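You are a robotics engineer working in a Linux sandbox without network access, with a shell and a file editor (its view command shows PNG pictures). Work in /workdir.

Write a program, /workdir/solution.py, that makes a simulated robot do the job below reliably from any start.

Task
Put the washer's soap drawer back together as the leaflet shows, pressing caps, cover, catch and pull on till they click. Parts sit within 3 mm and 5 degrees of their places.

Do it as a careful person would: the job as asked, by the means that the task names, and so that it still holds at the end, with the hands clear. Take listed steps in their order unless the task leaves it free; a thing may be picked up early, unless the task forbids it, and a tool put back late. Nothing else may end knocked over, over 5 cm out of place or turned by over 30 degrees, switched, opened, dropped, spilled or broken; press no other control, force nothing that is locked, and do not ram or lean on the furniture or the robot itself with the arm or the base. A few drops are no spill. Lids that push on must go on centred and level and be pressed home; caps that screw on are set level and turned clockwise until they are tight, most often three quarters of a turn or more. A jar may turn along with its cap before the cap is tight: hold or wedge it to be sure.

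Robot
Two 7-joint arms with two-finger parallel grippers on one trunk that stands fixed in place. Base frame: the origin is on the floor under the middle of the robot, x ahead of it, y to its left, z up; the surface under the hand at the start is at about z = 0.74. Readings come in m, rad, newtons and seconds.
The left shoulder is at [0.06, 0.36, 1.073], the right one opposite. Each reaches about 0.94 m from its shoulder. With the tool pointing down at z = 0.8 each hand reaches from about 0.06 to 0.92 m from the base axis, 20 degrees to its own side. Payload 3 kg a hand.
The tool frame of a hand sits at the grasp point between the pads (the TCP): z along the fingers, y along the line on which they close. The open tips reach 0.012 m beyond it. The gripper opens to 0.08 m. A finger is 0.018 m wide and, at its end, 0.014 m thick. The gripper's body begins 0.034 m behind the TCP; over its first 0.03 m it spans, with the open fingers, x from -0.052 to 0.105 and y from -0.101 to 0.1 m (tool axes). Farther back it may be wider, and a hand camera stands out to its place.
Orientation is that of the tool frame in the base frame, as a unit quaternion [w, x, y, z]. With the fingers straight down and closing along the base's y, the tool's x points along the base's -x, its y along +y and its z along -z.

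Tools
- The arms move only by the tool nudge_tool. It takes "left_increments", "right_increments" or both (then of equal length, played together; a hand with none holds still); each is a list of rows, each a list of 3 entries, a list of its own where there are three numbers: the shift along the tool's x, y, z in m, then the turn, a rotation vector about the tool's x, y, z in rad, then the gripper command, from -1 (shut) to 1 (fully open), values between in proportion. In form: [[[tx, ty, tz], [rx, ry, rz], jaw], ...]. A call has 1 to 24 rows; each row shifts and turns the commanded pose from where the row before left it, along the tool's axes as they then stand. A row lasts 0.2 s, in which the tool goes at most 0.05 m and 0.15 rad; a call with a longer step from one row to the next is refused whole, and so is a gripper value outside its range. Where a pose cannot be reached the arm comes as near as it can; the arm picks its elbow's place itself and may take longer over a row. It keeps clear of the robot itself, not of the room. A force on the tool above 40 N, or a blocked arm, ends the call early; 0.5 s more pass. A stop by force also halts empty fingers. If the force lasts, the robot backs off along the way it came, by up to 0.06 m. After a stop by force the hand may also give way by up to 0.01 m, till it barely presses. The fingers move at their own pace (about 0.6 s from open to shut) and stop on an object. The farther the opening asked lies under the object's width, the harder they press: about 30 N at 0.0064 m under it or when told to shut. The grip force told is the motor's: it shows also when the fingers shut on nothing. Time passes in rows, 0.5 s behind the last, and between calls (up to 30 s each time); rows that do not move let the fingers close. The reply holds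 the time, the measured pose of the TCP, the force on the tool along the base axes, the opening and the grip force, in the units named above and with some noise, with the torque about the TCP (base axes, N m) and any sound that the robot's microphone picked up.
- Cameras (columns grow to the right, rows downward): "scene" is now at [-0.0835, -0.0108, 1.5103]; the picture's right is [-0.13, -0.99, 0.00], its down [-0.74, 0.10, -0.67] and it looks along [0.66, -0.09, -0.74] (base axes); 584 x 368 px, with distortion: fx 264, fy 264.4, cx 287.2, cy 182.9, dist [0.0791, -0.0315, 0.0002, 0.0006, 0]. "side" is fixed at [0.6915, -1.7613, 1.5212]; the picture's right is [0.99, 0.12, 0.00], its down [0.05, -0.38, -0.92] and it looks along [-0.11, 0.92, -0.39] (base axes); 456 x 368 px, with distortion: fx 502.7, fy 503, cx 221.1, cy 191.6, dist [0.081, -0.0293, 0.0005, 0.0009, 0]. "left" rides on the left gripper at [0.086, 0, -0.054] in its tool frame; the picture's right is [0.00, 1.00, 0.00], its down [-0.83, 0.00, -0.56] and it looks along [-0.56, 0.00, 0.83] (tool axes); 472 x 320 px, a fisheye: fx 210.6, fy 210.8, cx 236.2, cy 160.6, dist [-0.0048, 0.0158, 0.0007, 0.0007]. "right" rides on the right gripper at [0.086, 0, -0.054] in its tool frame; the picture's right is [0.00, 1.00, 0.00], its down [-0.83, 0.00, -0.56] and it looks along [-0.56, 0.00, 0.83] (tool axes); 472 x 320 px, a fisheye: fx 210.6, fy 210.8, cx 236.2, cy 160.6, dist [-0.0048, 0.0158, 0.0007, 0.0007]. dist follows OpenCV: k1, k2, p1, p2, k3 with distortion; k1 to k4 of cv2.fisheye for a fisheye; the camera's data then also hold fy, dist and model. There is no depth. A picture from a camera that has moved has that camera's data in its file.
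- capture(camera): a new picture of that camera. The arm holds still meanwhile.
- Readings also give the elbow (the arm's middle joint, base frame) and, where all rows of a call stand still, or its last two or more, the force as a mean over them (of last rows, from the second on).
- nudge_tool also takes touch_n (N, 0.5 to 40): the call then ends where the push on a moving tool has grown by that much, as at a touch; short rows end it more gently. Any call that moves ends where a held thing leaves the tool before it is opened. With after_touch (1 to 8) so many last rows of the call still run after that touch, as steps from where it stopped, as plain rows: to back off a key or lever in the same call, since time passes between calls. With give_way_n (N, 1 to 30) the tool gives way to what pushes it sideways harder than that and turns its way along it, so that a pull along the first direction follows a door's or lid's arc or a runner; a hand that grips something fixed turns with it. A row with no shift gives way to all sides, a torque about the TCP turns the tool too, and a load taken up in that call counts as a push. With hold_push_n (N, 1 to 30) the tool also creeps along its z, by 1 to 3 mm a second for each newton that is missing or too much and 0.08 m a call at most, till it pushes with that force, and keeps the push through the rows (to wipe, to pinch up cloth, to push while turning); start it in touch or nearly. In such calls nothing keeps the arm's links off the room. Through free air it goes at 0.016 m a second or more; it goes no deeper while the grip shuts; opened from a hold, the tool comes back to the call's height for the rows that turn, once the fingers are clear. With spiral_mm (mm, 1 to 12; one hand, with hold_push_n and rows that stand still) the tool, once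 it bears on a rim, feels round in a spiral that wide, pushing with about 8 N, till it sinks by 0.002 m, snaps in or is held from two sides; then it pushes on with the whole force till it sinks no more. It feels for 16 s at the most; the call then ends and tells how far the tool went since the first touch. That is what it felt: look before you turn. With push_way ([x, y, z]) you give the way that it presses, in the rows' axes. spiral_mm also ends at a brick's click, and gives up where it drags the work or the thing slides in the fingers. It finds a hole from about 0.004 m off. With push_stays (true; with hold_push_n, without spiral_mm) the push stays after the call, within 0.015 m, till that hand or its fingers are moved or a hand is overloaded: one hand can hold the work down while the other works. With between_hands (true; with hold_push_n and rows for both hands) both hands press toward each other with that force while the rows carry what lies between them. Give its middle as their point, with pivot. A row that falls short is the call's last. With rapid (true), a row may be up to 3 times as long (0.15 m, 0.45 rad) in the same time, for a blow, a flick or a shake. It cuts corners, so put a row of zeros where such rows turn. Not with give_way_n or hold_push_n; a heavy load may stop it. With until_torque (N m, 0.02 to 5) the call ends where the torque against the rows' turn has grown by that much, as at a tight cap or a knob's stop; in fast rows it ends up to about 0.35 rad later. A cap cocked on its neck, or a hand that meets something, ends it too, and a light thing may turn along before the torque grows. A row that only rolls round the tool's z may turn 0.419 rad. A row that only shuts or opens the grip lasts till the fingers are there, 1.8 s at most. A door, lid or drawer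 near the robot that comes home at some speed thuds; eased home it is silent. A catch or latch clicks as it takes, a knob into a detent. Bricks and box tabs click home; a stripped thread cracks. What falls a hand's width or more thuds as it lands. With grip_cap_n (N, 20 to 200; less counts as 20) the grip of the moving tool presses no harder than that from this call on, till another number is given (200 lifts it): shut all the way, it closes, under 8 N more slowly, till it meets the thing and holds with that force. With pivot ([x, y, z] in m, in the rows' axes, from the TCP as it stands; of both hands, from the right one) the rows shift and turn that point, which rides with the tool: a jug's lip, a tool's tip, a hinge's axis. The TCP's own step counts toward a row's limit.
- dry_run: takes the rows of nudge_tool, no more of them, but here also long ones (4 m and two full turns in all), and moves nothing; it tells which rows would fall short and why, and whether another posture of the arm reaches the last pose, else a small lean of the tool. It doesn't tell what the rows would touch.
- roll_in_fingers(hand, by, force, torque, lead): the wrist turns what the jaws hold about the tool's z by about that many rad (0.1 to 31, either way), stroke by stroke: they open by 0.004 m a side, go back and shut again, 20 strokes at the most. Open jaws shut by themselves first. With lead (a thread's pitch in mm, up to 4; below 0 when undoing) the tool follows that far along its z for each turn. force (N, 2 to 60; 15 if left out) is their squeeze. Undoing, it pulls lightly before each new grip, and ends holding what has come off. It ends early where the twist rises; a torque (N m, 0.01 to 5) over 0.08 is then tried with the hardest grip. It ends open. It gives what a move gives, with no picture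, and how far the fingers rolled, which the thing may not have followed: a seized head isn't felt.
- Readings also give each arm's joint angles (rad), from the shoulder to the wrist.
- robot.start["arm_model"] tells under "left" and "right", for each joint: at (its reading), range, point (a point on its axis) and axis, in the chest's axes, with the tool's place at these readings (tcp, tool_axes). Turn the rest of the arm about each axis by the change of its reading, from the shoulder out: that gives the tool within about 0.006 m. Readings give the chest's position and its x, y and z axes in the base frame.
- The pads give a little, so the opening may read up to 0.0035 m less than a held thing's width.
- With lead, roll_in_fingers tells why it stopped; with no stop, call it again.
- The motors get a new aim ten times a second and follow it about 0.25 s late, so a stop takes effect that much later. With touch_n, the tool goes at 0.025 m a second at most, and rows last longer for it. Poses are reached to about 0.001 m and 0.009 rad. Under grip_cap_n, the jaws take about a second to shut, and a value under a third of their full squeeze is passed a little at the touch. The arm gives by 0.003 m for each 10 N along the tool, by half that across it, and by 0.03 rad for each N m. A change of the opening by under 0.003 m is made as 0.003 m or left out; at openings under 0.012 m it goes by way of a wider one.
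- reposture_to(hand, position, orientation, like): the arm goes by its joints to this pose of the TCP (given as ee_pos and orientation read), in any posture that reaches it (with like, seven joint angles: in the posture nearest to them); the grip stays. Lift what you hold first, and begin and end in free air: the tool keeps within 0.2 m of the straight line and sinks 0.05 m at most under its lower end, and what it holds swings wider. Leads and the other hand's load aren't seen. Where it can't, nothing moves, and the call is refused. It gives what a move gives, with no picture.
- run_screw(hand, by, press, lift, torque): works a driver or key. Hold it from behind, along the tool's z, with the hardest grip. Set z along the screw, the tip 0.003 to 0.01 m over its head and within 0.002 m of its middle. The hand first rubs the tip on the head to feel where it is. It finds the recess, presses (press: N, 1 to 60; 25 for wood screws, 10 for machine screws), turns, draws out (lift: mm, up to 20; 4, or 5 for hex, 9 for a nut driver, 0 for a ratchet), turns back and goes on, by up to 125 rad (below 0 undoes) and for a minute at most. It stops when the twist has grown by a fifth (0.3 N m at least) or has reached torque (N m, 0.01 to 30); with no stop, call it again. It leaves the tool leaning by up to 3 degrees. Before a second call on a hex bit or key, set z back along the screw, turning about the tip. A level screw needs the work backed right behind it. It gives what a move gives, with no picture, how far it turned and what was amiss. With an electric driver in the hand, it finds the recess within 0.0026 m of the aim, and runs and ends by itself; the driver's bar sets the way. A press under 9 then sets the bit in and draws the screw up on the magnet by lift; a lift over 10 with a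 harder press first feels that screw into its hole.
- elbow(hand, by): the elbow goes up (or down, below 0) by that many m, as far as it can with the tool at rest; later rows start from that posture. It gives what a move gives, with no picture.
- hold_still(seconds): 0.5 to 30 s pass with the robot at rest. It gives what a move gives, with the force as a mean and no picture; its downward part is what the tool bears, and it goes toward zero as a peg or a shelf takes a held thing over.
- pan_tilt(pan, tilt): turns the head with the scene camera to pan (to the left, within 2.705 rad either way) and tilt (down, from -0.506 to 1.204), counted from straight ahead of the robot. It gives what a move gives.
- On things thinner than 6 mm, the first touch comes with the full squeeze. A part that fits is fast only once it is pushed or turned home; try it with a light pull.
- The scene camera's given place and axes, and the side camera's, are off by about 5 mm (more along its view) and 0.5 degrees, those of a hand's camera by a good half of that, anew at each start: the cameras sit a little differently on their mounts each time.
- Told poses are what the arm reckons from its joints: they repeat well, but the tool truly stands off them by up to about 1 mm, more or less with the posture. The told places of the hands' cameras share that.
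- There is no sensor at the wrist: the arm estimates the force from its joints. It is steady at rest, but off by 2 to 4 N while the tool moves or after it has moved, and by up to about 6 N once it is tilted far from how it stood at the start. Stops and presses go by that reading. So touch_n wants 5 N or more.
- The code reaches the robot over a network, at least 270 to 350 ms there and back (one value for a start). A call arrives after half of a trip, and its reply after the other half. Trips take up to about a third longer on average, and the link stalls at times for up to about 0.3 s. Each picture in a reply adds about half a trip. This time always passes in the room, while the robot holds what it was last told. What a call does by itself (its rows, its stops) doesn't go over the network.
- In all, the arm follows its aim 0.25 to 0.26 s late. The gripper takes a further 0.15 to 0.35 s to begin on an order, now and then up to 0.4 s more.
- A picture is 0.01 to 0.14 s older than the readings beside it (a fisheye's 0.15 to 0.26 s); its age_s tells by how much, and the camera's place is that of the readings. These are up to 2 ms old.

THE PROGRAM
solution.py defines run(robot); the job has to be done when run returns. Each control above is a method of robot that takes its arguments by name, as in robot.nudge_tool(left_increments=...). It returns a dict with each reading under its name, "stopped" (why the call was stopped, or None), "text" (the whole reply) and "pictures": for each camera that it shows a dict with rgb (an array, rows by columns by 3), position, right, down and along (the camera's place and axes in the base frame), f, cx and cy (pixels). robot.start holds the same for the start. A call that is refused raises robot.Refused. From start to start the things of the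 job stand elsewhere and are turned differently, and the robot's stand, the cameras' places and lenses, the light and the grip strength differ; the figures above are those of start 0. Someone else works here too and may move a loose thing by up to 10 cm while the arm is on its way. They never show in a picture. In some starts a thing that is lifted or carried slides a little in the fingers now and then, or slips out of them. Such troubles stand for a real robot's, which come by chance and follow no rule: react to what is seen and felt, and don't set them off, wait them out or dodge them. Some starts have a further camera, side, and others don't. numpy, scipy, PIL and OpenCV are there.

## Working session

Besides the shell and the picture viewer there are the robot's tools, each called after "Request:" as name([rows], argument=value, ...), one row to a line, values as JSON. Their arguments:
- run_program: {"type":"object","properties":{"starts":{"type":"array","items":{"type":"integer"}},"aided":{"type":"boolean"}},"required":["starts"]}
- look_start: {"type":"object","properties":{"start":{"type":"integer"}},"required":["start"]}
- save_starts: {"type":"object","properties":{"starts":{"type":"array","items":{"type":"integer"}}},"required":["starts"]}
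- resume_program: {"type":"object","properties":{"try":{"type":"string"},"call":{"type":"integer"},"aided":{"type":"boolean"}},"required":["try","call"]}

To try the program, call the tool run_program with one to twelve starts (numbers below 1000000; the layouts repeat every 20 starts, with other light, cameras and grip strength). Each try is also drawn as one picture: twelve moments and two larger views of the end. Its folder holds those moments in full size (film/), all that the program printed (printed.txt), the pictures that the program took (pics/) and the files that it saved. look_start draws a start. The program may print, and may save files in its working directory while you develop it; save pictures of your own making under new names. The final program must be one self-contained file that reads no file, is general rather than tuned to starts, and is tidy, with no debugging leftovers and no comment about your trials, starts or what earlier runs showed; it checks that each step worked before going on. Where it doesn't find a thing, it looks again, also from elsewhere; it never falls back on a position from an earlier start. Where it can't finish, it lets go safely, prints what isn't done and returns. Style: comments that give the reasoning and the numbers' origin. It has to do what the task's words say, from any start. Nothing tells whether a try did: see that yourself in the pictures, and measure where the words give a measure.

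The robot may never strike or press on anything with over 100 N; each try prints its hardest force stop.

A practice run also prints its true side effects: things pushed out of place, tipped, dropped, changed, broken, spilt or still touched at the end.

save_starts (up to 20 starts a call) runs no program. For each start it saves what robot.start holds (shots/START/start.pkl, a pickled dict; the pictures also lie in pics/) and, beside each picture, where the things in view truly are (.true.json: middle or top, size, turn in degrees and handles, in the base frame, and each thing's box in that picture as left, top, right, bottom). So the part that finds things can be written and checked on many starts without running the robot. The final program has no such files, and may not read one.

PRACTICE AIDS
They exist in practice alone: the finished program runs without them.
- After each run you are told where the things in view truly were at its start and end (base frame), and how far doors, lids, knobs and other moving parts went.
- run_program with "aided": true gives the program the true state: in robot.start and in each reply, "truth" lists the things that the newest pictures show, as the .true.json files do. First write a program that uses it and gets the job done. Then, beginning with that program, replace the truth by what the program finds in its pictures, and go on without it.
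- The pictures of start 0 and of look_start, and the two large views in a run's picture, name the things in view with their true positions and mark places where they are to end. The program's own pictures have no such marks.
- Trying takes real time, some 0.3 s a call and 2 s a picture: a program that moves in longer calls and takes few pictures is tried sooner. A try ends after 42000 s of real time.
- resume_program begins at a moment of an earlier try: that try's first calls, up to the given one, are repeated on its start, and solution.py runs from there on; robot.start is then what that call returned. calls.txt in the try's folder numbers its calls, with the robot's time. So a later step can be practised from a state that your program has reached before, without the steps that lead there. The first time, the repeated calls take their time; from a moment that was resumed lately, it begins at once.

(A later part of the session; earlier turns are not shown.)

```bash
cd /workdir && cat src/g_find.py src/h_plan.py src/i_look.py
```

```text
# ----------------------------------------------------------------------------
# Searching pictures for a part.
#
# The pictures are laid onto a level plane at the height of the part's top. There the edges of
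# that top fall on one another, and all others drift apart. A rectangle of the top's size is tried
# at every place and turn, and the best few are handed on to be fitted and judged.
# ----------------------------------------------------------------------------

def plan_view(pictures, tone, grid, blur):
    """On a grid of points: how much of a part's colour the pictures show, and which way it grows."""
    total, weights = 0, 0
    for picture in pictures:
        pixels = picture.project(grid).astype(np.float32)
        colours = picture.sample(pixels, blur)
        light = np.maximum(colours @ BRIGHT, 0) + 10
        value = colours @ TONES[tone] / light / 2 if tone in TONES else np.log(light)
        slope = np.stack(np.gradient(value))
        layers = np.array([np.clip(value, 0, 1) * (tone in TONES), *slope / (np.hypot(*slope) + 0.05)])
        sight = picture.camera[:3, 3] - grid
        weight = cv2.remap(picture.open, pixels, None, cv2.INTER_LINEAR) * np.maximum(sight[..., 2], 0)
        weight /= np.linalg.norm(sight, axis=-1) ** 3          # as many pixels as it spends on the spot
        total, weights = total + weight * layers, weights + weight
    return total / (weights + 2)


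def top_of(shape, rest):
    """The uppermost face of a part's block as it rests: its middle, and its half sides as vectors."""
    lo, hi = shape.block
    sides = rest[:3, :3] * (hi - lo) / 2
    up = np.argmax(np.abs(rest[2, :3]))
    return apply(rest, (lo + hi) / 2) + sides[:, up] * np.sign(sides[2, up]), np.delete(sides, up, 1).T[:, :2]


def rectangle_scores(layers, halves, yaw):
    """How well a rectangle (half sides in cells), turned by yaw, fits a plan view at each cell.

    The sides count by the root of their evidence, so that four faint ones beat one strong line.
    """
    span = int(np.hypot(*layers.shape[1:]))
    M = cv2.getRotationMatrix2D((layers.shape[2] / 2, layers.shape[1] / 2), -yaw / DEG, 1)
    M[:, 2] += (span - np.array(layers.shape[:0:-1])) / 2
    layers = np.tensordot(turn(x=-yaw)[:3, :3], layers, 1).astype(np.float32)
    colour, *slopes = (cv2.warpAffine(layer, M, (span, span)) for layer in layers)
    cells = np.rint(halves).astype(int)
    score = cv2.blur(colour, tuple(2 * cells[::-1] - 1))
    for axis, slope in enumerate(slopes):
        length = 2 * cells[1 - axis] + 1
        mean = cv2.blur(slope, (length, 1) if axis == 0 else (1, length))
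        for side in (1, -1):
            share = 0.5 * np.sqrt(cells[1 - axis]) / np.sqrt(cells).sum()
            score += share * np.sqrt(np.maximum(side * np.roll(mean, side * cells[axis], axis), 0))
    return cv2.warpAffine(score, M, layers.shape[:0:-1], flags=cv2.WARP_INVERSE_MAP | cv2.INTER_LINEAR)


def proposals(name, rest, pictures, area, relief, count):
    """The poses in which a resting part's top best fits the pictures, within an area (two corners)."""
    shape = shape_of(name)
    middle, sides = top_of(shape, rest)
    halves = np.linalg.norm(sides, axis=1)
    grain = np.clip(halves.min() / 6, 1.7 * MM, 6 * MM)
    halves = np.maximum(halves / grain, 1)
    reach = int(np.hypot(*halves)) + 2
    (x0, y0), (x1, y1) = np.array(area) + np.array([[-reach], [reach]]) * grain
    grid = np.moveaxis(np.mgrid[x0:x1:grain, y0:y1:grain, :1], 0, -1)[:, :, 0] + [0, 0, middle[2]]
    # What other things already account for is no evidence.
    layers = plan_view(pictures, shape.tone, grid, round(grain / (3 * MM), 1)) * (relief.above(grid, 3) > 0.5 * MM)
    best, yaws = np.zeros((2, *grid.shape[:2]))
    for yaw in np.linspace(0, np.pi, 8 + int(1.5 * reach), endpoint=False):
        score = rectangle_scores(layers, halves, yaw)
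        yaws[score > best] = yaw - heading_of(sides[0])
        best = np.maximum(best, score)
    peaks = np.argwhere((best == ndimage.maximum_filter(best, 7 + int(halves.min()))) & (best > 0))
    peaks = peaks[np.all((peaks >= reach) & (peaks < np.array(best.shape) - reach), 1)]
    alike = abs(rest[2, 2]) > 0.99 and len(twins(name)) > 1
    return [shift(*grid[i, j, :2]) @ turn(z=yaws[i, j] + half) @ shift(*-middle[:2]) @ rest
            for i, j in sorted(peaks, key=lambda peak: -best[tuple(peak)])[:count]
            for half in ((0,) if alike else (0, np.pi))]


def socket_evidence(name, T, pictures, around):
    """Above 0 where the pictures show dark sockets in the underside of a part at T.

    It is below 0 where they show that face plain, and 0 where they do not show it.
    """
    places, solid = SOCKETS.get(kind(name), ((), 0))
    circle = apply_each(twins("cap"), np.array([[MM, 0, 0]]))[:, 0]
    total, weights = 0, 0
    for y in places:
        points = apply(T @ shift(y=y * MM), np.vstack([circle, solid * circle]))
        for picture in pictures:
            sight = picture.camera[:3, 3] - points[0]
            facing = -unit(sight) @ T[:3, 2]
            if facing > 0.25 and picture.shows(points, around + picture.hands).all():
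                hole, face = np.split(picture.sample(picture.project(points)).max(1), 2)
                weight = (facing / np.linalg.norm(sight)) ** 2
                total += weight * np.clip(0.75 - hole.mean() / (np.median(face) + 1), -0.25, 0.25)
                weights += weight
    return total / (weights + 2)


# ----------------------------------------------------------------------------
# Choosing grasps, and how a part gets from where it lies to its seat.
# ----------------------------------------------------------------------------

# Where the pads' middle may go (mm), along which axis they close, how thick the part is there, and
# what speaks against it. The costly ones are for parts that have fallen or lie hemmed in.
PINCHES = {
    "divider": [((x, 0, 38), 1, 3.6, abs(x) / 60) for x in (0, 55, -55, 95, -95)]
    + [((x, 0, 23), 2, 46, 2 + abs(x) / 60) for x in (0, 55, -55, 90, -90)],
    "green": [((0, 0, 43), 0, 3.6, 0), ((0, 0, 14), 1, 56, 2), ((0, 0, 25), 2, 51, 3)],
    "gate": [((0, 0, 52), 0, 3.6, 0), ((0, 0, 14), 1, 56, 2), ((0, 0, 30), 2, 60, 3)],
    "insert": [((20.1, 0, 28.5), 0, 3.2, 0)] + [((x, 0, z), 1, 56, 3) for x in (0, 45, -45) for z in (10, 32)]
    + [((x, y, 21), 2, 42, 3) for x in (0, 45, -45) for y in (20, -20)],
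    "cap": [((0, 0, 20), 1, 18, 0), ((0, 0, 8), 1, 18, 1), ((0, 0, 13.5), 2, 27, 1)],
    "cover": [((0, 0, 20.5), 1, 7, 0)] + [((x, 0, 9), 1, 55, 3) for x in (0, 45, -45)],
    "catch": [((0, 0, 19), 1, 20, 0), ((0, 0, 19), 0, 30, 0.5), ((0, 0, 11), 1, 20, 1), ((0, 0, 11), 0, 30, 1),
              ((0, 0, 11), 2, 22, 1)],
    "panel": [((0, y, 64), 0, 20, abs(y) / 25) for y in (0, 50, -50)]
    + [((0, y, 35.5), 2, 71, 3) for y in (64, -64)] + [((19, y, 11), 2, 21, 3) for y in (0,)],
    "pull": [((0, y, 23.5), 0, 17, abs(y) / 20) for y in (0, 38, -38)]
    + [((0, y, 10), axis, width, 2) for y in (0, 38, -38) for axis, width in ((0, 17), (2, 20))],
}

# No finger fits between the pull and the panel's face. So the pull is held by its top 5 mm and let
# go where the fingertips reach the panel's top, this far over its seat; the face guides it down.
PULL_DROP = 36.5 * MM

# A grip: which hand, which of the part's grasps, and how wide the part is there. To take the part,
# the hand comes with an opening to the approach pose in the frame start (the part's, or a twin's).
# Where that is askew to the grasp, the closing pads turn the part square.
Grip = namedtuple("Grip", "cost hand index grasp width start approach opening askew")

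# A carry ends with the part at its seat ("seat"), on the table ("table") or in the air ("pass"),
# where the other hand takes it over.
Carry = namedtuple("Carry", "name grip goal end taker", defaults=[None])


@lru_cache(None)
def grasps(part):
    """All grasps of a part: the tool's poses in its frame, their widths and costs."""
    shape, rows = SHAPES[part], []
    pad = np.mgrid[-8.5:9, 0:1, -4.5:12].reshape(3, -1).T * MM          # a point for each square mm
    for point, axis, width, cost in PINCHES[part]:
        for y in (np.eye(3)[axis], -np.eye(3)[axis]):
            z = np.eye(3)[0] if axis == 2 else -np.eye(3)[2]
            for pitch in range(-180, 180, 15 if cost > 1 else 5):
                for back in (0, 4, 8):
                    T = pose(np.array(point) * MM, np.c_[np.cross(y, z), y, z]) @ turn(y=pitch * DEG)
                    T = T @ shift(z=-PAD - back * MM)
                    touching = min(np.sum(shape.distance(apply(T @ shift(y=side * (width / 2 - 0.7) * MM), pad)) < 0)
                                   for side in (-1, 1))
                    if (touching >= 30 and shape.nearest(apply(T, fingers((width + 6) * MM).skin), FAR) > 1 * MM
                            and PALM.nearest(apply(inv(T), shape.skin), FAR) > 4 * MM):
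                        rows.append((T, width * MM, cost + 0.1 * back + 20 / touching))
    return [np.array(column) for column in zip(*rows)]


def askew_to(tools, yaw, roll):
    """Tool poses turned about their pads: round the upright, and so that one finger dips."""
    pads = tools[..., :3, 3] + PAD * tools[..., :3, 2]
    axes = unit(np.cross(tools[..., :3, 1], (0, 0, 1)))
    R = turn(z=yaw)[:3, :3] @ Rotation.from_rotvec(roll * axes).as_matrix()
    turned = tools.copy()
    turned[:, :3, :3] = R @ tools[:, :3, :3]
    turned[:, :3, 3] = pads - PAD * turned[:, :3, 2]
    return turned


def seat_of(things, name):
    return things[SEATS[name].base] @ shift(*np.array(SEATS[name].place) * MM)


class Planner:
    """Finds the next carry for one part."""

    def __init__(self, hands, name):
        self.hands, self.name, self.shape = hands, name, shape_of(name)
        self.grasps, self.widths, self.costs = grasps(kind(name))
        self.finals = None

    def efforts(self, hand, tools, wanted):
        """How awkward the wanted ones of these poses are; infinite for the rest and out of reach."""
        efforts = np.full(len(tools), np.inf)
        if wanted.any():
            q, room = self.hands.arms[hand].solve(tools[wanted])
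            lean = np.arccos(np.clip(-tools[wanted, 2, 2], -1, 1))
            efforts[wanted] = np.where((room > EASE) & (self.hands.link_room(hand, q) > 0.01),
                                       3 * lean + 4 * np.maximum(0.4 - room, 0), np.inf)
        return efforts

    def openings(self, relief, tools, widths, plays=(12, 8, 5, 3)):
        """The widest openings (play in mm a side) with which the hand comes down freely, or 0."""
        openings = np.zeros(len(tools))
        left = tools[:, 2, 2] < -0.4
        left[left] = apply_each(tools[left], PALM.corners)[..., 2].min(1) > self.hands.table + 4 * MM
        left[left] = relief.clearance(PALM, tools[left], 5) > 4 * MM
        for play in plays:
            for width in np.unique(widths[left]):
                opening, some = min(width + 2 * play * MM, WIDEST), left & (widths == width)
                some[some] = relief.clearance(fingers(opening), tools[some], 1) > 0.8 * MM
                openings[some], left[some] = opening, False
        return openings

    def grips(self, T, askew=False):
        """The ways to take the part where it lies, the easiest first."""
        starts, count = T @ twins(self.name), len(self.grasps)
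        square = (starts[:, None] @ self.grasps).reshape(-1, 4, 4)
        index = np.flatnonzero(square[:, 2, 2] < -0.4)
        square, best = square[index], {}
        relief, around = (self.hands.relief(**{self.name: there}) for there in (T, None))
        for yaw, roll in [(y, r) for y in range(-60, 61, 20) for r in (0, 12, -12, 24, -24)] if askew else [(0, 0)]:
            tools, widths = askew_to(square, yaw * DEG, roll * DEG), self.widths[index % count]
            openings = self.openings(relief, tools, widths, (30, 20, 12, 8, 5) if askew else (12, 8, 5, 3))
            if askew:       # the part needs room to turn into
                free = np.flatnonzero(openings)
                turned = askew_to(square[free], yaw * DEG, 0) @ np.linalg.inv(self.grasps[index[free] % count])
                openings[free] *= around.clearance(self.shape, turned, 3) > -7 * MM
            for hand in HANDS:
                costs = (self.efforts(hand, tools, openings > 0) + self.costs[index % count]
                         + 0.03 * abs(yaw) + 0.05 * abs(roll) + 0.3 * (openings < widths + 12 * MM))
                for i in np.flatnonzero(np.isfinite(costs)):
                    start, k = starts[index[i] // count], index[i] % count
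                    if (hand, k) not in best or costs[i] < best[hand, k].cost:
                        best[hand, k] = Grip(costs[i], hand, k, self.grasps[k], widths[i], start,
                                             inv(start) @ tools[i], openings[i], askew)
        return sorted(best.values(), key=lambda grip: grip.cost)

    def at_seat(self):
        """For each hand and grasp, the effort of holding the part at its seat and the pose for it."""
        if self.finals is None:
            seat = raised(seat_of(self.hands.things, self.name), PULL_DROP * (self.name == "pull"))
            ends = (seat @ twins(self.name))[::2 if kind(self.name) == "cap" else 1]
            tools = (ends[:, None] @ self.grasps).reshape(-1, 4, 4)
            relief = self.hands.relief(**{self.name: seat})
            free = self.openings(relief, tools, np.tile(self.widths, len(ends)), (3,)) > 0
            efforts = {hand: self.efforts(hand, tools, free).reshape(len(ends), -1) for hand in HANDS}
            self.finals = {hand: (table.min(0), ends[table.argmin(0)]) for hand, table in efforts.items()}
        return self.finals

    def direct(self, grips):
        finals = self.at_seat()
        costs = [np.inf if grip.askew else grip.cost + finals[grip.hand][0][grip.index] for grip in grips]
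        if not np.isfinite(costs).any():
            return None
        grip = grips[np.argmin(costs)]
        return Carry(self.name, grip, "seat", finals[grip.hand][1][grip.index])

    def spots(self):
        """Two free places on the table near the robot, where both hands reach."""
        hands = self.hands
        grid = np.array([(x, y, hands.table + 0.004) for x in np.arange(0.38, 0.69, 0.02)
                         for y in np.arange(-0.4, 0.41, 0.02)])
        free = np.min([shape_of(name).distance(apply(inv(T), grid))
                       for name, T in hands.things.items() if name != self.name], 0) - self.shape.size / 2
        merit = np.minimum(free, 0.12) - 0.2 * np.hypot(grid[:, 0] - 0.48, 0.7 * grid[:, 1])
        for _ in range(2):
            spot = grid[np.argmax(merit)]
            merit[np.linalg.norm(grid - spot, axis=1) < 0.15] = -np.inf
            yield shift(*spot[:2], hands.table)

    def relays(self, grips, rest):
        """Carries that lay the part on a free spot in this way, with the pose it comes to rest in.

        To be turned over it may be set down up to 15 degrees aslant; it rights itself from that.
        """
        relief, tilts = self.hands.relief(**{self.name: None}), (0, 5, -5, 10, -10, 15, -15)
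        if grips[0].start[2, :3] @ rest[2, :3] > 0.95:
            grips, tilts = grips[:100], (0,)
        held, widths, costs, hands = (np.array([getattr(grip, field) for grip in grips])
                                      for field in ("grasp", "width", "cost", "hand"))
        for spot in self.spots():
            found = []
            for yaw in range(0, 360, 30):
                T = spot @ turn(z=yaw * DEG) @ rest
                if relief.clearance(self.shape, T[None], 10)[0] < -1 * MM:
                    continue
                tools = np.vstack([T @ held @ turn(y=tilt * DEG) for tilt in tilts])
                ends = tools @ np.tile(np.linalg.inv(held), (len(tilts), 1, 1))
                lows = apply_each(ends, self.shape.corners)[..., 2].min(1) - self.hands.table
                tools[:, 2, 3] -= lows
                free = self.openings(relief, tools, np.tile(widths, len(tilts)), (4,)) > 0
                total = np.min([self.efforts(hand, tools, free & np.tile(hands == hand, len(tilts)))
                                for hand in HANDS], 0) + (costs + 0.1 * np.abs(tilts)[:, None]).ravel()
                i = np.argmin(total)
                if np.isfinite(total[i]):
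                    grip = grips[i % len(grips)]
                    found.append((total[i], yaw, Carry(self.name, grip, "table", tools[i] @ inv(grip.grasp)), T))
            yield from ((carry, T) for _, _, carry, T in islice(sorted(found), 0, 9, 3))

    def passes(self, grips):
        """A carry after which the other hand takes the part with a grasp that serves at its seat."""
        hands, pairs = self.hands, []
        for grip in grips[:60]:
            efforts = self.at_seat()[other(grip.hand)][0] + self.costs
            pairs += [(grip.cost + efforts[k], grip, k) for k in np.flatnonzero(np.isfinite(efforts))]
        middle = shift(0.52, 0, hands.table + 0.22)
        meetings = np.array([middle @ pose(rotation=R) @ shift(*-self.shape.middle)
                             for R in Rotation.random(1500, random_state=0).as_matrix()])
        for _, grip, k in sorted(pairs, key=lambda pair: pair[0])[:3000]:
            taker = Grip(0, other(grip.hand), k, self.grasps[k], self.widths[k], None, self.grasps[k],
                         self.widths[k] + 20 * MM, False)
            solids = [[(PALM, g.grasp), (fingers(g.width + 20 * MM), g.grasp)] for g in (grip, taker)]
            if any(gap(a, A, b, B, FAR) < 20 * MM for a, A in solids[0] for b, B in solids[1]):
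                continue
            tools = [meetings @ g.grasp for g in (grip, taker)]
            total = np.where(np.maximum(tools[0][:, 2, 2], tools[1][:, 2, 2]) < -0.1, 0, np.inf)
            for g, poses in zip((grip, taker), tools):
                for back in (0, 0.1):
                    total += self.efforts(g.hand, poses @ shift(z=-back), np.isfinite(total)) ** 2
            for i in np.argsort(total)[:np.isfinite(total).sum()]:
                arms = [hands.arms[g.hand].balls(hands.arms[g.hand].solve(poses[i])[0])[0]
                        for g, poses in zip((grip, taker), tools)]
                if hands.arm_room(*((balls, [(PALM, poses[i])]) for balls, poses in zip(arms, tools))) > 19 * MM:
                    return Carry(self.name, grip, "pass", meetings[i], taker)
        return None

    def route(self, grips, relays):
        """The first carry of a way to the seat with up to so many stops on the table."""
        carry = grips and self.direct(grips)
        if carry or not grips:
            return carry
        usable = [rest for rest in rests(kind(self.name)) if relays > 1 or (relays and rest[2, 2] > 0.99)]
        for rest in sorted(usable, key=lambda rest: -rest[2, :3] @ (grips[0].start[2, :3] + (0, 0, 1.5))):
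            for carry, T in self.relays(grips, rest):
                if self.route(self.grips(T), relays - 1):
                    return carry
        return self.passes(grips) if relays and self.shape.size > 0.06 else None

    def toward_seat(self, grips):
        if any(np.isfinite(efforts).any() for efforts, _ in self.at_seat().values()):
            return self.route(grips, 1) or self.route(grips, 2)
        return None

    def aside(self, grips):
        """A carry that merely puts the part down out of the way, if possible as it stood."""
        for rest in sorted(rests(kind(self.name)), key=lambda rest: -rest[2, :3] @ grips[0].start[2, :3]) if grips else []:
            for carry, _ in self.relays(grips, rest):
                return carry
        return None


def next_carry(hands, name, loose):
    """The next carry for a part, or for a loose neighbour that keeps the hands from it or its seat."""
    planner, T = Planner(hands, name), hands.things[name]
    carry = planner.toward_seat(planner.grips(T)) or planner.toward_seat(planner.grips(T, askew=True))
    if carry:
        return carry
    places = [(shape_of(name), T), (shape_of(name), seat_of(hands.things, name))]
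    gaps = {n: min(gap(shape, B, shape_of(n), hands.things[n], 0.15) for shape, B in places) for n in loose if n != name}
    for neighbour in sorted((n for n in gaps if gaps[n] < 0.15), key=gaps.get):
        planner = Planner(hands, neighbour)
        carry = planner.aside(planner.grips(hands.things[neighbour]))
        if carry:
            return carry
    raise Trouble("no grasp within reach")


# ----------------------------------------------------------------------------
# Looking: where the things are, and how a part lies in the fingers.
# ----------------------------------------------------------------------------

# How far a pose may be off: along x, y and z in mm, then round them in degrees.
FLAT = (15, 15, 1.5, 0.2, 0.2, 10)
LOOSE = (15, 15, 3, 2, 2, 10)
KNOWN = (3, 3, 0.6, 0.6, 0.6, 3)
IN_HAND = (4, 0.5, 4, 0.7, 6, 0.7)          # between the pads a part slides and swings, no more

TABLE = ((0.25, -0.8), (1.15, 0.8))          # the part of the table that is searched
SEEN, SURE = 0.3, 0.5                       # the support that a pose needs, and that ends a search

# Large things come first, so that they account for their edges before the small ones are sought.
SEARCH_ORDER = ("leaflet", "body", "rack", "panel", "insert", "cover", "green", "gate", "catch",
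                "cap1", "cap2", "divider", "pull")


class Eyes:
    def __init__(self, hands):
        self.hands, self.things = hands, hands.things
        self.fitted = {}                    # poses in the body's frame of the parts that are in it

    def note(self, name, T):
        self.things[name] = T
        if name == "body":
            self.things.update({part: T @ place for part, place in self.fitted.items()})

    def around(self, *but):
        return [(shape_of(name), T) for name, T in self.things.items() if name not in but]

    def fit(self, guesses, pictures, **how):
        around = self.around(*(guess.name for guess in guesses))
        adjust(guesses, pictures, [around + picture.hands for picture in pictures], **how)

    def judge(self, name, T, pictures, spread=FLAT):
        """Fits a part, starting at T, to the four nearest pictures: (merit, pose)."""
        shape = shape_of(name)
        middle = apply(T, shape.middle)
        near = sorted((p for p in pictures if p.inside(p.project(middle))),
                      key=lambda p: np.linalg.norm(p.camera[:3, 3] - middle))[:4]
        if not near:
            return 0, T
        guess = Guess(name, T, spread)
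        self.fit([guess], near, reaches=(10, 7, 5, 3, 2, 2), slack=[0.6] * len(near))
        return guess.support + socket_evidence(name, guess.T, near, self.around(name)), guess.T

    def search(self, name, pictures, area, count):
        """The best (merit, pose) for each way in which a thing may lie, the usual way first."""
        relief = self.hands.relief(**dict.fromkeys([name, *(self.fitted if name == "body" else ())]))
        racked = [shift(z=6 * MM)] if name in ("green", "gate") else []
        for rest in racked + rests(kind(name)):
            tries = proposals(name, raised(rest, self.hands.table), pictures, area, relief, count)
            yield max((self.judge(name, T, pictures) for T in tries), key=lambda pair: pair[0], default=(0, None))

    def recognise(self, names, pictures):
        """Finds these things in the pictures: where they were last, or else anywhere on the table."""
        lost = []
        for name in names:
            merit, T = self.judge(name, self.things[name], pictures) if name in self.things else (0, None)
            if merit > SEEN:
                self.note(name, T)
            else:
                lost.append(name)
                self.things.pop(name, None)
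        for name in lost:
            best = SEEN
            for merit, T in self.search(name, pictures, TABLE, 4):
                if merit > best:
                    best = merit
                    self.note(name, T)
                if best > SURE:
                    break
```

```bash
cd /workdir && cat /tmp/src_v1/i_look.py /tmp/src_v1/j_job.py; ls /tmp/src_v1
```

```text
# ----------------------------------------------------------------------------
# Looking: where the things are, and how a part lies in the fingers.
# ----------------------------------------------------------------------------

STANDING = (15, 15, 0.7, 0.3, 0.3, 10)      # how far a pose may be off, in mm and degrees
LEANING = (15, 15, 4, 3, 3, 10)             # the thin plates lean in the rack
IN_HAND = (4, 0.5, 4, 0.7, 6, 0.7)          # between the pads a part slides and swings, no more


class Eyes:
    def __init__(self, hands):
        self.hands, self.things = hands, hands.things
        self.fitted = {}                    # poses in the body's frame of the parts that are in it

    def note(self, name, T):
        self.things[name] = T
        if name == "body":
            self.things.update({part: T @ place for part, place in self.fitted.items()})

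    def guess(self, name, T=None):
        T = self.things[name] if T is None else T
        return Guess(name, T, LEANING if name in ("divider", "green", "gate") else STANDING)

    def fit(self, guesses, pictures, **how):
        names = [guess.name for guess in guesses]
        around = [(shape_of(name), T) for name, T in self.things.items() if name not in names]
        adjust(guesses, pictures, [around + picture.hands for picture in pictures], **how)

    def visible(self, eye, points, but):
        """The share of these points that neither a thing nor the working hand hides from an eye."""
        seen = np.ones(len(points), bool)
        for shape, T in but:
            seen &= shape.first_hit(apply(inv(T), eye), apply(inv(T), points)) > 0.99
        return seen.mean()

    def go_to_view(self, hand, name, T, heading, slopes, distance, beside=False, either=True):
        """Brings a camera to look at a part, as near to that heading (or its opposite) as is clear."""
        hands, shape = self.hands, shape_of(name)
        target, points = apply(T, shape.middle), apply(T, shape.wire[::max(1, len(shape.wire) // 60)])
        others = hands.stance(other(hand)) if beside else None
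        screens = [(shape_of(n), B) for n, B in self.things.items() if n != name] + (others[1][:2] if beside else [])
        # The lens is wide: the part may be off to one side of the picture.
        options = [(off, slope, far, aside) for off in np.arange(-180, 180, 15) * DEG for slope in slopes
                   for far in distance + np.array([0, 0.05, 0.1]) for aside in ((0, 30, -30) if beside else (0,))]
        tools = np.array([viewpoint(target, heading + off, slope * DEG, far, aside * DEG)
                          for off, slope, far, aside in options])
        postures, rooms = hands.arms[hand].solve(tools)
        costs = [(4 * np.sin(off) ** 2 if either else abs(off)) + 0.02 * abs(slope - slopes[0]) + 8 * far
                 + 0.01 * abs(aside) + 0.1 * abs(q[6] - hands.joints(hand)[6]) + 2 * max(0, 0.3 - room)
                 + 3 * (1 - self.visible((tool @ LENS)[:3, 3], points, screens)) if room > EASE else np.inf
                 for (off, slope, far, aside), tool, q, room in zip(options, tools, postures, rooms)]
        for i in np.argsort(costs)[:np.isfinite(costs).sum()]:
            solids = hands.solids(tools[i], hands.opening(hand))
            if min(hands.room(solids), hands.height(solids), hands.link_room(hand, postures[i])) < 25 * MM:
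                continue
            if not beside:
                hands.travel(hand, tools[i], 10 * MM)
                return True
            if hands.arm_room(hand, (postures[i], solids), others) >= FAR:
                poses = hands.clear_way(hand, tools[i], others)
                if poses:
                    self.last_view = options[i]
                    hands.follow(hand, poses)
                    return True
        return False

    def calibrate(self, hand):
        """Finds how a camera sits on its hand: from three sides, the body must be in one place."""
        hands, body = self.hands, self.things["body"]
        out = body[:3, 3] - hands.arms[hand].shoulder
        pictures = []
        for side, slopes in ((-80, (60, 45)), (0, (85, 70, 55)), (80, (60, 45))):
            if self.go_to_view(hand, "body", body, np.arctan2(out[1], out[0]) + side * DEG, slopes, 0.2, either=False):
                pictures.append(hands.picture(hand))
        guess = Guess("body", body, (15, 15, 2, 0.1, 0.1, 10))
        self.fit([guess], pictures, reaches=(8, 8, 5, 5, 3, 3, 2, 2), mount=hand)
        self.note("body", guess.T)
        return guess


# ----------------------------------------------------------------------------
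# The job.
# ----------------------------------------------------------------------------

PRESSED = ("cap", "cover", "catch", "pull")


class Job:
    def __init__(self, robot):
        self.hands = Hands(robot)
        self.things = self.hands.things
        self.eyes, self.planner = Eyes(self.hands), Planner(self.hands)

    def lower(self, hand, by, touch=6, speed=0.025):
        """Goes straight down till the hand has gone that far or meets something."""
        return self.hands.line(hand, raised(self.hands.tool(hand), -by), speed, touch_n=touch)

    def lift(self, hand, by, speed=0.06):
        if self.hands.line(hand, raised(self.hands.tool(hand), by), speed):
            raise Trouble("something held the hand down")

    def pick(self, name, carry):
        hands, eyes, hand = self.hands, self.eyes, carry.hand
        T = carry.start
        tool = T @ carry.grasp
        hands.asked[hand] = WIDEST
        pictures = []
        across = np.arctan2(tool[1, 1], tool[0, 1])
        if eyes.go_to_view(hand, name, T, across, (50, 65), 0.13 + 0.3 * np.ptp(shape_of(name).corners, axis=0).max()):
            pictures.append(hands.picture(hand))
        guess = eyes.guess(name, T)
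        eyes.fit([guess], pictures)
        top = apply(T, shape_of(name).corners)[:, 2].max() - hands.table
        above = top + 15 * MM - hands.height([(fingers(WIDEST), tool)])
        hands.travel(hand, raised(guess.T @ carry.grasp, above))
        pictures.append(hands.picture(hand))
        eyes.fit([guess], pictures, reaches=(5, 3, 2, 2))
        self.things[name] = guess.T
        tool = guess.T @ carry.grasp
        hands.jaws(hand, carry.opening)
        hands.settle(hand, raised(tool, above), 1 * MM)
        if self.lower(hand, above):
            self.lift(hand, above)
            raise Trouble("the fingers met something")
        hands.settle(hand, tool, 0.6 * MM)
        grasp = inv(guess.T) @ hands.tool(hand)
        hands.jaws(hand, 0)
        if not -4 * MM < hands.opening(hand) - carry.width < 2 * MM:
            hands.jaws(hand, carry.opening)
            self.lift(hand, above)
            raise Trouble("the grasp missed")
        # The pads centre the part between them and square it up.
        off = step_between(carry.grasp, grasp) * [1, 0, 1, 0, 1, 0]
        hands.held[hand] = name, nudged(carry.grasp, off)
        del self.things[name]
        self.lift(hand, 0.03)

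    def release(self, hand, carry, T):
        hands = self.hands
        name = hands.held[hand][0]
        hands.jaws(hand, max(carry.width + 6 * MM, 13 * MM))
        hands.held[hand], self.things[name] = None, T
        self.lift(hand, 0.055)

    def put_down(self, name, carry):
        hands, hand = self.hands, carry.hand
        hands.travel(hand, raised(carry.end @ hands.held[hand][1], 15 * MM), 1 * MM)
        self.lower(hand, 12 * MM)
        self.lower(hand, 6 * MM, touch=5, speed=0.005)
        T = carry.end
        if T[2, 2] > 0.9:
            T = self.planner.resting(name, T[:3, 3], turn(z=np.arctan2(-T[0, 1], T[1, 1])))
        self.release(hand, carry, T)

    def align(self, name, carry):
        """Holds a part just over its seat, going by two cameras that see both it and the body."""
        hands, eyes, hand = self.hands, self.eyes, carry.hand
        place = inv(self.things["body"]) @ carry.end
        wait = raised(place, HOVER - place[2, 3])
        hands.travel(hand, self.things["body"] @ wait @ hands.held[hand][1], 1 * MM)
        tool = hands.tool(hand)
        hands.asked[other(hand)] = WIDEST
        watched = eyes.go_to_view(other(hand), name, self.things["body"] @ wait, np.arctan2(tool[1, 1], tool[0, 1]),
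                                  (30, 40, 22), 0.2, beside=True)
        for _ in range(3):
            pictures = [hands.picture(h) for h in (hand, other(hand))[:1 + watched]]
            tool = pictures[0].tool
            part = Guess(name, tool @ inv(hands.held[hand][1]), IN_HAND, tool)
            body = eyes.guess("body")
            eyes.fit([part, body], pictures, slack=(0.2, 2))
            eyes.note("body", body.T)
            hands.held[hand] = name, inv(part.T) @ tool
            miss = np.abs(apply(part.T, part.shape.corners) - apply(body.T @ wait, part.shape.corners))[:, :2].max()
            if miss < 0.6 * MM:
                break
            hands.line(hand, hands.tool(hand) @ inv(tool) @ body.T @ wait @ hands.held[hand][1])
        return place, (inv(body.T) @ part.T)[2, 3] - place[2, 3]

    def insert(self, name, carry):
        hands, hand = self.hands, carry.hand
        place, depth = self.align(name, carry)
        z = hands.tool(hand)[2, 3]
        if name != "pull":
            self.lower(hand, depth + 6 * MM, touch=8, speed=0.015)
            if kind(name) in PRESSED:
                self.lower(hand, 15 * MM, touch=25, speed=0.01)
        self.eyes.fitted[name] = inv(self.things["body"]) @ self.planner.seat(name)
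        self.release(hand, carry, self.planner.seat(name))

    def press(self, name):
        hands = self.hands
        T = self.things[name]
        top = T @ shift(3 * MM * (name == "pull"), 0, shape_of(name).hi[2] + TIP)
        tools = np.array([top @ turn(z=yaw * DEG) @ DOWN for yaw in (0, 180, 90, 270)])
        options = [(e, hand, i) for hand in HANDS for i, e in enumerate(self.planner.effort(hand, tools))
                   if np.isfinite(e) and hands.room(hands.solids(tools[i], 0), but=[name]) > 1 * MM]
        _, hand, i = min(options)
        hands.asked[hand] = 0
        hands.travel(hand, raised(tools[i], 20 * MM), 1 * MM)
        self.lower(hand, 30 * MM, touch=28, speed=0.01)
        self.lift(hand, 0.04)

    def step(self, name):
        for _ in range(4):
            carry = self.planner.next_carry(name)
            self.pick(name, carry)
            if carry.final:
                self.insert(name, carry)
                if kind(name) in PRESSED:
                    self.press(name)
                return
            self.put_down(name, carry)
a_geo.py
b_shape.py
c_parts.py
d_fit.py
e_arm.py
f_move.py
h_plan.py
i_look.py
j_job.py
```

```bash
cd /workdir && for f in w/build.py w/dlog.py w/dtrace.py w/x_aided.py w/x_survey.py w/t5.py w/t5.sh w/lib.py w/sv.py w/track.py w/t3.py w/fits.py; do echo "### $f"; cat $f; done; ls runs
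```

```text
### w/build.py
"""python3 w/build.py [dev files...]: joins src into solution.py, with dev files appended"""
import glob,sys
s=''.join(open(f).read() for f in sorted(glob.glob('/workdir/src/[a-z]_*.py')))
for f in sys.argv[1:]: s+='\n\n'+open(f'/workdir/w/{f}.py').read()
compile(s,'solution.py','exec'); open('/workdir/solution.py','w').write(s); print(len(s.splitlines()),'lines')
### w/dlog.py
import pickle, time, traceback
np.set_printoptions(precision=2,suppress=True,linewidth=200)
S6=np.array([1e3,1e3,1e3,57.3,57.3,57.3])
NAMES={'white dispenser body':'body','long grey divider':'divider','short green divider':'green','orange liquid gate':'gate','light blue softener insert':'insert','white front panel':'panel','purple siphon cap':'cap','light blue softener cover':'cover','red release catch':'catch','silver drawer pull':'pull','wooden drying rack':'rack','leaflet':'leaflet'}
def true_pose(t):
    n=NAMES[t['name']]; R=turn(z=t['yaw']*DEG)
    if n=='cap' and t['tilt']>45: R=R@turn(y=-np.pi/2)
    return shift(*t['centre'])@R@shift(*-SHAPES[n].middle)@shift(z=-0.008*(n=='rack'))
_out=open('out.txt','w')
def say(*a): print(*a,file=_out,flush=True)
class Spy:
    """passes calls on and logs them"""
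    def __init__(s,r): s.r=r; s.start=r.start; s.Refused=r.Refused; s.log=[]; s.n=0; s.tag=''; s.truth=list(r.start.get('truth',[])); s.last=r.start
    def __getattr__(s,name):
        f=getattr(s.r,name)
        def call(**kw):
            out=f(**kw); s.n+=1
            e={'n':s.n,'call':name,'kw':kw,'tag':s.tag,'out':out}
            if name=='capture':
                e['opening']=s.last.get(kw['camera']+'_opening'); s.truth=out.get('truth',[])
            elif 'time' in out and 'left_opening' in out: s.last=out
            s.log.append(e)
            if out.get('heard'): say(f'  [{s.n}] heard',out['heard'])
            if out.get('stopped') and 'as much as was asked' not in out['stopped']: say(f'  [{s.n}] STOP',out['stopped'][:200])
            if 'short' in out['text']: say(f'  [{s.n}] SHORT',[l for l in out['text'].split('\n') if 'short' in l])
            return out
        return call
    def save(s): pickle.dump({'start':s.start,'log':s.log},open('log.pkl','wb'))
### w/dtrace.py
def _wrap(cls,name,after):
    f=getattr(cls,name)
    def g(self,*a,**k):
        r=f(self,*a,**k); after(self,r,*a,**k); return r
    setattr(cls,name,g)
_fits=[]
def _after_fit(self,r,guesses,pictures,**how):
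    spy=self.hands.robot
    for g in guesses:
        say(f'  [{spy.n}] fit',g.name,'moved',step_between(g.prior,g.T)*S6,'sup',g.support,g.count.astype(int))
    names=[g.name for g in guesses]
    _fits.append(dict(n=spy.n,guesses=[(g.name,g.prior,g.T,g.root) for g in guesses],pics=[(p.n,p.hand,p.camera.copy(),p.tool) for p in pictures],things=dict(self.things),mounts=dict(self.hands.mounts),how=how))
_wrap(Eyes,'fit',_after_fit)
def _after_pic(self,r,hand): r.n=self.robot.n
_wrap(Hands,'picture',_after_pic)
def _after_lower(self,r,hand,by,touch=6,speed=0):
    h=self.hands; held=h.held[hand]; T=h.tool(hand)
    P=inv(self.things['body'])@(T@inv(held[1]) if held else T@shift(z=TIP))
    say(f'  [{h.robot.n}] lower {by*1e3:.1f} touch {touch} ->',r,'at',P[:3,3]*1e3,'F',h.force(hand),'open',h.opening(hand))
_wrap(Job,'lower',_after_lower)
def _after_jaws(self,r,hand,o): say(f'  [{self.robot.n}] jaws {o*1e3:.0f} ->',self.opening(hand),self.state[hand+'_grasp_force'],self.force(hand))
_wrap(Hands,'jaws',_after_jaws)
def _after_plan(self,c,name):
    lean=lambda T:round(np.arcsin((T@c.grasp)[2,0])/DEG)
    say(f'[{self.hands.robot.n}] {name}: {c.hand} pitch {lean(c.start)}>{lean(c.end)} final {c.final} open {c.opening*1e3:.0f} t={time.time()-T0:.0f}')
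_wrap(Planner,'next_carry',_after_plan)
T0=time.time()

def _after_view(self,r,hand,name,T,heading,slopes,distance,beside=False,either=True):
    if beside: say('  observer',r,np.array(self.last_view)*[57.3,1,1,1] if r else '')
_wrap(Eyes,'go_to_view',_after_view)
### w/x_aided.py
def truths(spy,job,names=None):
    caps=0
    for t in spy.truth:
        n=NAMES.get(t['name'])
        if n is None: continue
        T=true_pose(t)
        if n=='cap':
            n=next((c for c in('cap1','cap2') if c in job.things and np.linalg.norm(job.things[c][:3,3]-T[:3,3])<0.02),None) or next((c for c in('cap1','cap2') if c not in job.things),None)
        if n and n not in job.things: job.things[n]=T
def run(robot):
    spy=Spy(robot); job=Job(spy); h=job.hands
    try:
        truths(spy,job)
        h.things.setdefault('leaflet',shift(0.95,h.things['body'][1,3]*.7,0.74)@turn(z=-np.pi/2))
        for hand in HANDS:
            job.eyes.calibrate(hand); truths(spy,job); say('mount',step_between(np.eye(4),h.mounts[hand])*S6,job.things['body'][2,3])
        for name in SEATS:
            job.step(name)
            hand=HANDS[0]
        for hand in HANDS:
            h.asked[hand]=WIDEST
            B=job.things['body']
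            job.eyes.go_to_view(hand,'body',B,np.arctan2(B[1,0],B[0,0])+np.pi/2,(45,),0.22); h.picture(hand)
            h.travel(hand,h.home(hand))
        say('done',time.time()-T0)
    except Exception: say(traceback.format_exc())
    spy.log.append({'fits':_fits}); spy.save()
### w/x_survey.py
def run(robot):
    spy=Spy(robot); h=Hands(spy)
    try:
        truth={}
        def pic(hand,tag):
            spy.tag=tag; h.picture(hand)
            for t in spy.truth:
                if t['name'] in NAMES: truth[NAMES[t['name']]]=true_pose(t)
            q,room=h.arms[hand].solve(h.tool(hand)); say(tag,hand,h.joints(hand),(h.joints(hand)-q[0]),round(time.time()-t0))
        t0=time.time()
        for hand,spots in (('left',((0.42,0.42),(0.65,0.42),(0.65,0.13),(0.42,0.13))),('right',((0.42,-0.5),(0.65,-0.5),(0.65,-0.18),(0.42,-0.18)))):
            for x,y in spots:
                h.travel(hand,viewpoint(np.array([x,y,h.table+0.3]),0,65*DEG,0),within=5*MM); pic(hand,'survey')
            h.things={k:v for k,v in truth.items()}
            B=truth['body']; c=B[:3,3]+[0,0,0.03]
            out=c-h.arms[hand].shoulder; az=np.arctan2(out[1],out[0])
            for a,sl in ((-80,65),(0,80),(80,65)):
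                T=viewpoint(c,az+a*DEG,sl*DEG,0.24)
                if h.arms[hand].solve(T)[1][0]>EASE:
                    h.travel(hand,T,within=5*MM); pic(hand,'cal')
            h.travel(hand,h.home(hand),within=10*MM)
    except Exception: print(traceback.format_exc())
    spy.save()
### w/t5.py
"""detection on survey runs"""
exec(open('/workdir/w/lib.py').read())
import time
class R: pass
def err(n,T,U):
    return min((apart(T@S@shift(*shape_of(n).middle),U@shift(*shape_of(n).middle)) for S in twins(n)),key=lambda e:e[1])
for run in sys.argv[1:]:
    D=pickle.load(open(f'runs/{run}/log.pkl','rb')); r=R(); r.start=D['start']; h=Hands(r); E=Eyes(h); pics=[]; cal={'left':[],'right':[]}; truth={}
    for e in D['log']:
        if e.get('call')!='capture': continue
        hand=e['kw']['camera']; p=Picture(e['out']['pictures'][hand],hand,h.mounts); p.hands=[(CHIN,p.tool),(fingers(0.08),p.tool)]
        (pics if e['tag']=='survey' else cal[hand]).append(p)
        for t in e['out']['truth']:
            if t['name'] in NAMES: truth[NAMES[t['name']],tuple(t['centre'])]=true_pose(t)
    log={}; J=Eyes.judge
    def judge(self,n,T,p,*a):
        out=J(self,n,T,p,*a); log.setdefault(n,[]).append(out); return out
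    Eyes.judge=judge; t0=time.time()
    E.recognise(SEARCH_ORDER[:2],pics)
    for hand in HANDS:
        g=Guess('body',h.things['body'],(15,15,2,.1,.1,10)); E.fit([g],cal[hand],reaches=(8,8,5,5,3,3,2,2),mount=hand); E.note('body',g.T)
    E.recognise(SEARCH_ORDER[2:],pics); Eyes.judge=J
    out=[]
    for n in SEARCH_ORDER:
        Us=[U for (k,_),U in truth.items() if k==kind(n)]
        if not Us: out.append(f'{n}:?'); continue
        e=lambda T:min((err(n,T,U) for U in Us),key=lambda e:e[0])
        wrong=max([m for m,T in log[n] if e(T)[0]>0.012 or e(T)[1]>0.3]+[0])
        if n not in h.things: out.append(f'{n}:LOST {max(m for m,T in log[n]):.2f}'); continue
        d,a=e(h.things[n]); m=max(m for m,T in log[n])
        rank=min([i for i,(m,T) in enumerate(log[n]) if e(T)[0]<0.012]+[99])
        out.append(f'{n[:4]}:'+(f'#{rank} ' if rank>1 else '')+(f'**{d*1e3:.0f}mm,{a/DEG:.0f}° ' if d>0.005 or a>0.1 else '')+f'{m*100:.0f}/{wrong*100:.0f}')
    print(run[-3:],f'{time.time()-t0:.0f}s',' '.join(out),flush=True)
### w/t5.sh
cd /workdir
(timeout 560 python3 w/t5.py 008_start0 009_start10{1,2,3,4,5} > /tmp/a.txt 2>&1 &  timeout 560 python3 w/t5.py 009_start1{06,07,08,09,10} >/tmp/b.txt 2>&1; wait); cat /tmp/a.txt /tmp/b.txt | tail -24 | sed -E 's/\*\*[0-3]mm,1[78][0-9]° //g'
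### w/lib.py
import glob,sys,pickle,json
for _f in sorted(glob.glob('/workdir/src/[a-z]_*.py')):
    exec(compile(open(_f).read(),_f,'exec'))
from PIL import Image, ImageDraw
np.set_printoptions(precision=2,suppress=True,linewidth=200)
NAMES={'white dispenser body':'body','long grey divider':'divider','short green divider':'green','orange liquid gate':'gate','light blue softener insert':'insert','white front panel':'panel','purple siphon cap':'cap','light blue softener cover':'cover','red release catch':'catch','silver drawer pull':'pull','wooden drying rack':'rack','leaflet':'leaflet'}
def true_pose(t):
    n=NAMES[t['name']]; R=turn(z=t['yaw']*DEG)
    if n=='cap' and t['tilt']>45: R=R@turn(y=-np.pi/2)
    return shift(*t['centre'])@R@shift(*-SHAPES[n].middle)@shift(z=-0.008*(n=='rack'))
def sheet(ims,labels,out,cols):
    h=max(i.shape[0] for i in ims);w=max(i.shape[1] for i in ims); rows=(len(ims)+cols-1)//cols
    W=Image.new('RGB',(w*cols,h*rows))
    for k,(i,l) in enumerate(zip(ims,labels)):
        I=Image.fromarray(i); ImageDraw.Draw(I).text((3,3),l,fill=(255,255,0)); W.paste(I,((k%cols)*w,(k//cols)*h))
    W.save(out)
def zoom(pic,centre,half,size,marks=()):
    """crop round a pixel; marks: list of (pixels,colour)"""
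    s=size/(2*half); M=np.array([[s,0,size/2-centre[0]*s],[0,s,size/2-centre[1]*s]])
    im=cv2.warpAffine(np.clip(pic.rgb,0,255).astype(np.uint8),M,(size,size),flags=cv2.INTER_CUBIC)
    for px,col in marks:
        for u in np.asarray(px)@M[:,:2].T+M[:,2]:
            if 0<=u[0]<size-1 and 0<=u[1]<size-1: cv2.circle(im,(int(u[0]*16),int(u[1]*16)),12,col,-1,cv2.LINE_AA,4)
    return im
def all_edges(shape,T,pic):
    eye=apply(inv(T),pic.camera[:3,3]); s=unit(eye-shape.points)
    f1,f2=np.sum(shape.face1*s,1),np.sum(shape.face2*s,1)
    k=((f1>0)!=(f2>0))|((f1>0)&(np.sum(shape.face1*shape.face2,1)<0.5))
    k&=shape.first_hit(eye,shape.points+5e-5*(shape.face1+shape.face2))>0.999
    return pic.project(apply(T,shape.points[k]))
### w/sv.py
"""python3 w/sv.py RUN [tag]: sheet of the pictures of a run"""
exec(open('/workdir/w/lib.py').read())
D=pickle.load(open(f'runs/{sys.argv[1]}/log.pkl','rb'))
tag=sys.argv[2] if len(sys.argv)>2 else 'survey'
es=[e for e in D['log'] if e.get('call')=='capture' and (e['tag']==tag or str(e['n']) in sys.argv[2:])]
sheet([np.asarray(e['out']['pictures'][e['kw']['camera']]['rgb'],np.uint8) for e in es],[str(e['n']) for e in es],'w/m.png',4 if len(es)>4 else 2)
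### w/track.py
exec(open('/workdir/w/lib.py').read())
D=pickle.load(open(f'runs/{sys.argv[1]}/log.pkl','rb')); a,b=int(sys.argv[2]),int(sys.argv[3])
def tool(s,h):
    w,*v=s[h+'_orientation']; return pose(s[h+'_ee_pos'],Rotation.from_quat([*v,w]).as_matrix())
last=D['start']
for e in D['log']:
    if e.get('call')!='nudge_tool': continue
    h='left' if 'left_increments' in e['kw'] else 'right'; rows=e['kw'][h+'_increments']
    A=tool(last,h); G=A
    for r in rows: G=nudged(G,np.r_[r[0],r[1]])
    B=tool(e['out'],h); last=e['out']
    if a<=e['n']<=b: print(e['n'],h[0],len(rows),'asked',(G[:3,3]-A[:3,3])*1e3,round(apart(A,G)[1]/DEG,2),'miss',(B[:3,3]-G[:3,3])*1e3,round(apart(B,G)[1]/DEG,2),'stop' if e['out']['stopped'] else '')
### w/t3.py
"""offline planner over layouts"""
exec(open('/workdir/w/lib.py').read())
import time
LAY=pickle.load(open('w/layouts.pkl','rb'))
class R: pass
def describe(c):
    lean=lambda T:round(np.arcsin(T[2,0])/DEG); g=c.grip; A=g.start@g.approach
    t=f'{g.hand[0]}{lean(A) or ""}'+(f'~{apart(g.approach,g.grasp)[1]/DEG:.0f}' if g.askew else '')
    return t+{'seat':'','table':f'>{lean(c.end@g.grasp)} ','pass':'=pass '}[c.goal]
def rested(h,n,E):
    r=max(rests(kind(n)),key=lambda r:max(r[2,:3]@(E@S)[2,:3] for S in twins(n)))
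    E=max((E@S for S in twins(n)),key=lambda E:r[2,:3]@E[2,:3]); D=E@inv(r)
    return shift(*apply(E,shape_of(n).middle)[:2],h.table)@turn(z=np.arctan2(D[1,0]-D[0,1],D[0,0]+D[1,1]))@r
if __name__=='__main__':
  for s in map(int,sys.argv[1:]):
    r=R(); r.start=pickle.load(open(f'shots/{s}/start.pkl','rb'))
    h=Hands(r); h.things.update(LAY[s]); out=[]; loose=list(SEATS)
    for n in SEATS:
        t0=time.time(); txt=''
        for it in range(5):
            try: c=next_carry(h,n,loose)
            except Trouble: txt+='FAIL'; break
            txt+=(f'[{c.name}]' if c.name!=n else '')+describe(c)
            if c.goal!='table': break
            h.things[c.name]=rested(h,c.name,c.end)
        h.things[n]=seat_of(h.things,n); loose.remove(n)
        out.append(f'{n}:{txt}({time.time()-t0:.0f}s)')
    print(s,' '.join(out),flush=True)
### w/fits.py
"""python3 w/fits.py RUN n1 n2 ...: overlay of the fits made after these calls"""
exec(open('/workdir/w/lib.py').read())
def load(run):
    D=pickle.load(open(f'/workdir/runs/{run}/log.pkl','rb')); L=D['log']
    fits=L[-1].get('fits',[]); calls={e['n']:e for e in L if 'n' in e}
    return D,calls,fits
def picture(calls,n,mounts):
    e=calls[n]; h=e['kw']['camera']; p=Picture(e['out']['pictures'][h],h,mounts); p.n=n
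    p.hands=[(CHIN,p.tool),(fingers(e['opening']),p.tool)]
    return p
def tile(p,items,c,half,size=460,dots=True):
    d=np.linalg.norm(c-p.camera[:3,3]); z=unit(c-p.camera[:3,3]); x=unit(-p.camera[:3,0]-z*(-p.camera[:3,0]@z)); y=np.cross(z,x)
    g=(np.arange(size)-size/2+.5)*2*half/size
    im=cv2.remap(p.rgb,p.project(c+g[None,:,None]*x+g[:,None,None]*y).astype(np.float32),None,cv2.INTER_CUBIC)
    lo,hi=np.percentile(im,[0.5,99.8]); im=np.clip((im-lo)/(hi-lo+1)*255,0,255).astype(np.uint8)
    for k,(n,T) in enumerate(items if dots else []):
        px=all_edges(shape_of(n),T,p)
        if not len(px): continue
        r=p.rays(px); r=r[r@z>0.1]; Q=p.camera[:3,3]+r*(d/(r@z))[:,None]-c
        for u in np.c_[Q@x,Q@y]*size/(2*half)+size/2-.5:
            if abs(u).max()<2000: cv2.circle(im,(int(u[0]*16),int(u[1]*16)),10,[(255,0,255),(255,255,0),(0,255,255)][k%3],-1,cv2.LINE_AA,4)
    return im
if __name__=='__main__':
    D,calls,fits=load(sys.argv[1]); ims=[];lab=[]
    for a in sys.argv[2:]:
        n,_,half=a.partition(':')
        f=[f for f in fits if f['n']==int(n)][-1]
        for pn,h,cam,tool in f['pics']:
            p=picture(calls,pn,f['mounts']); p.slip=inv(p.camera)@cam
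            name,_,T,_=f['guesses'][0]; sh=shape_of(name)
            ims.append(tile(p,[(g[0],g[2]) for g in f['guesses']],apply(T,sh.middle),float(half or 0)*MM or 0.03+0.6*np.max(sh.hi-sh.lo))); lab.append(f'{n} pic{pn} {h}')
    sheet(ims,lab,'w/m.png',4)
002_start7
003_start7
004_start12
005_start12
005_start8
007_start12
008_start0
009_start101
009_start102
009_start103
009_start104
009_start105
009_start106
009_start107
009_start108
009_start109
009_start110
010_start19
010_start4
011_start13
011_start16
011_start19
011_start4
```

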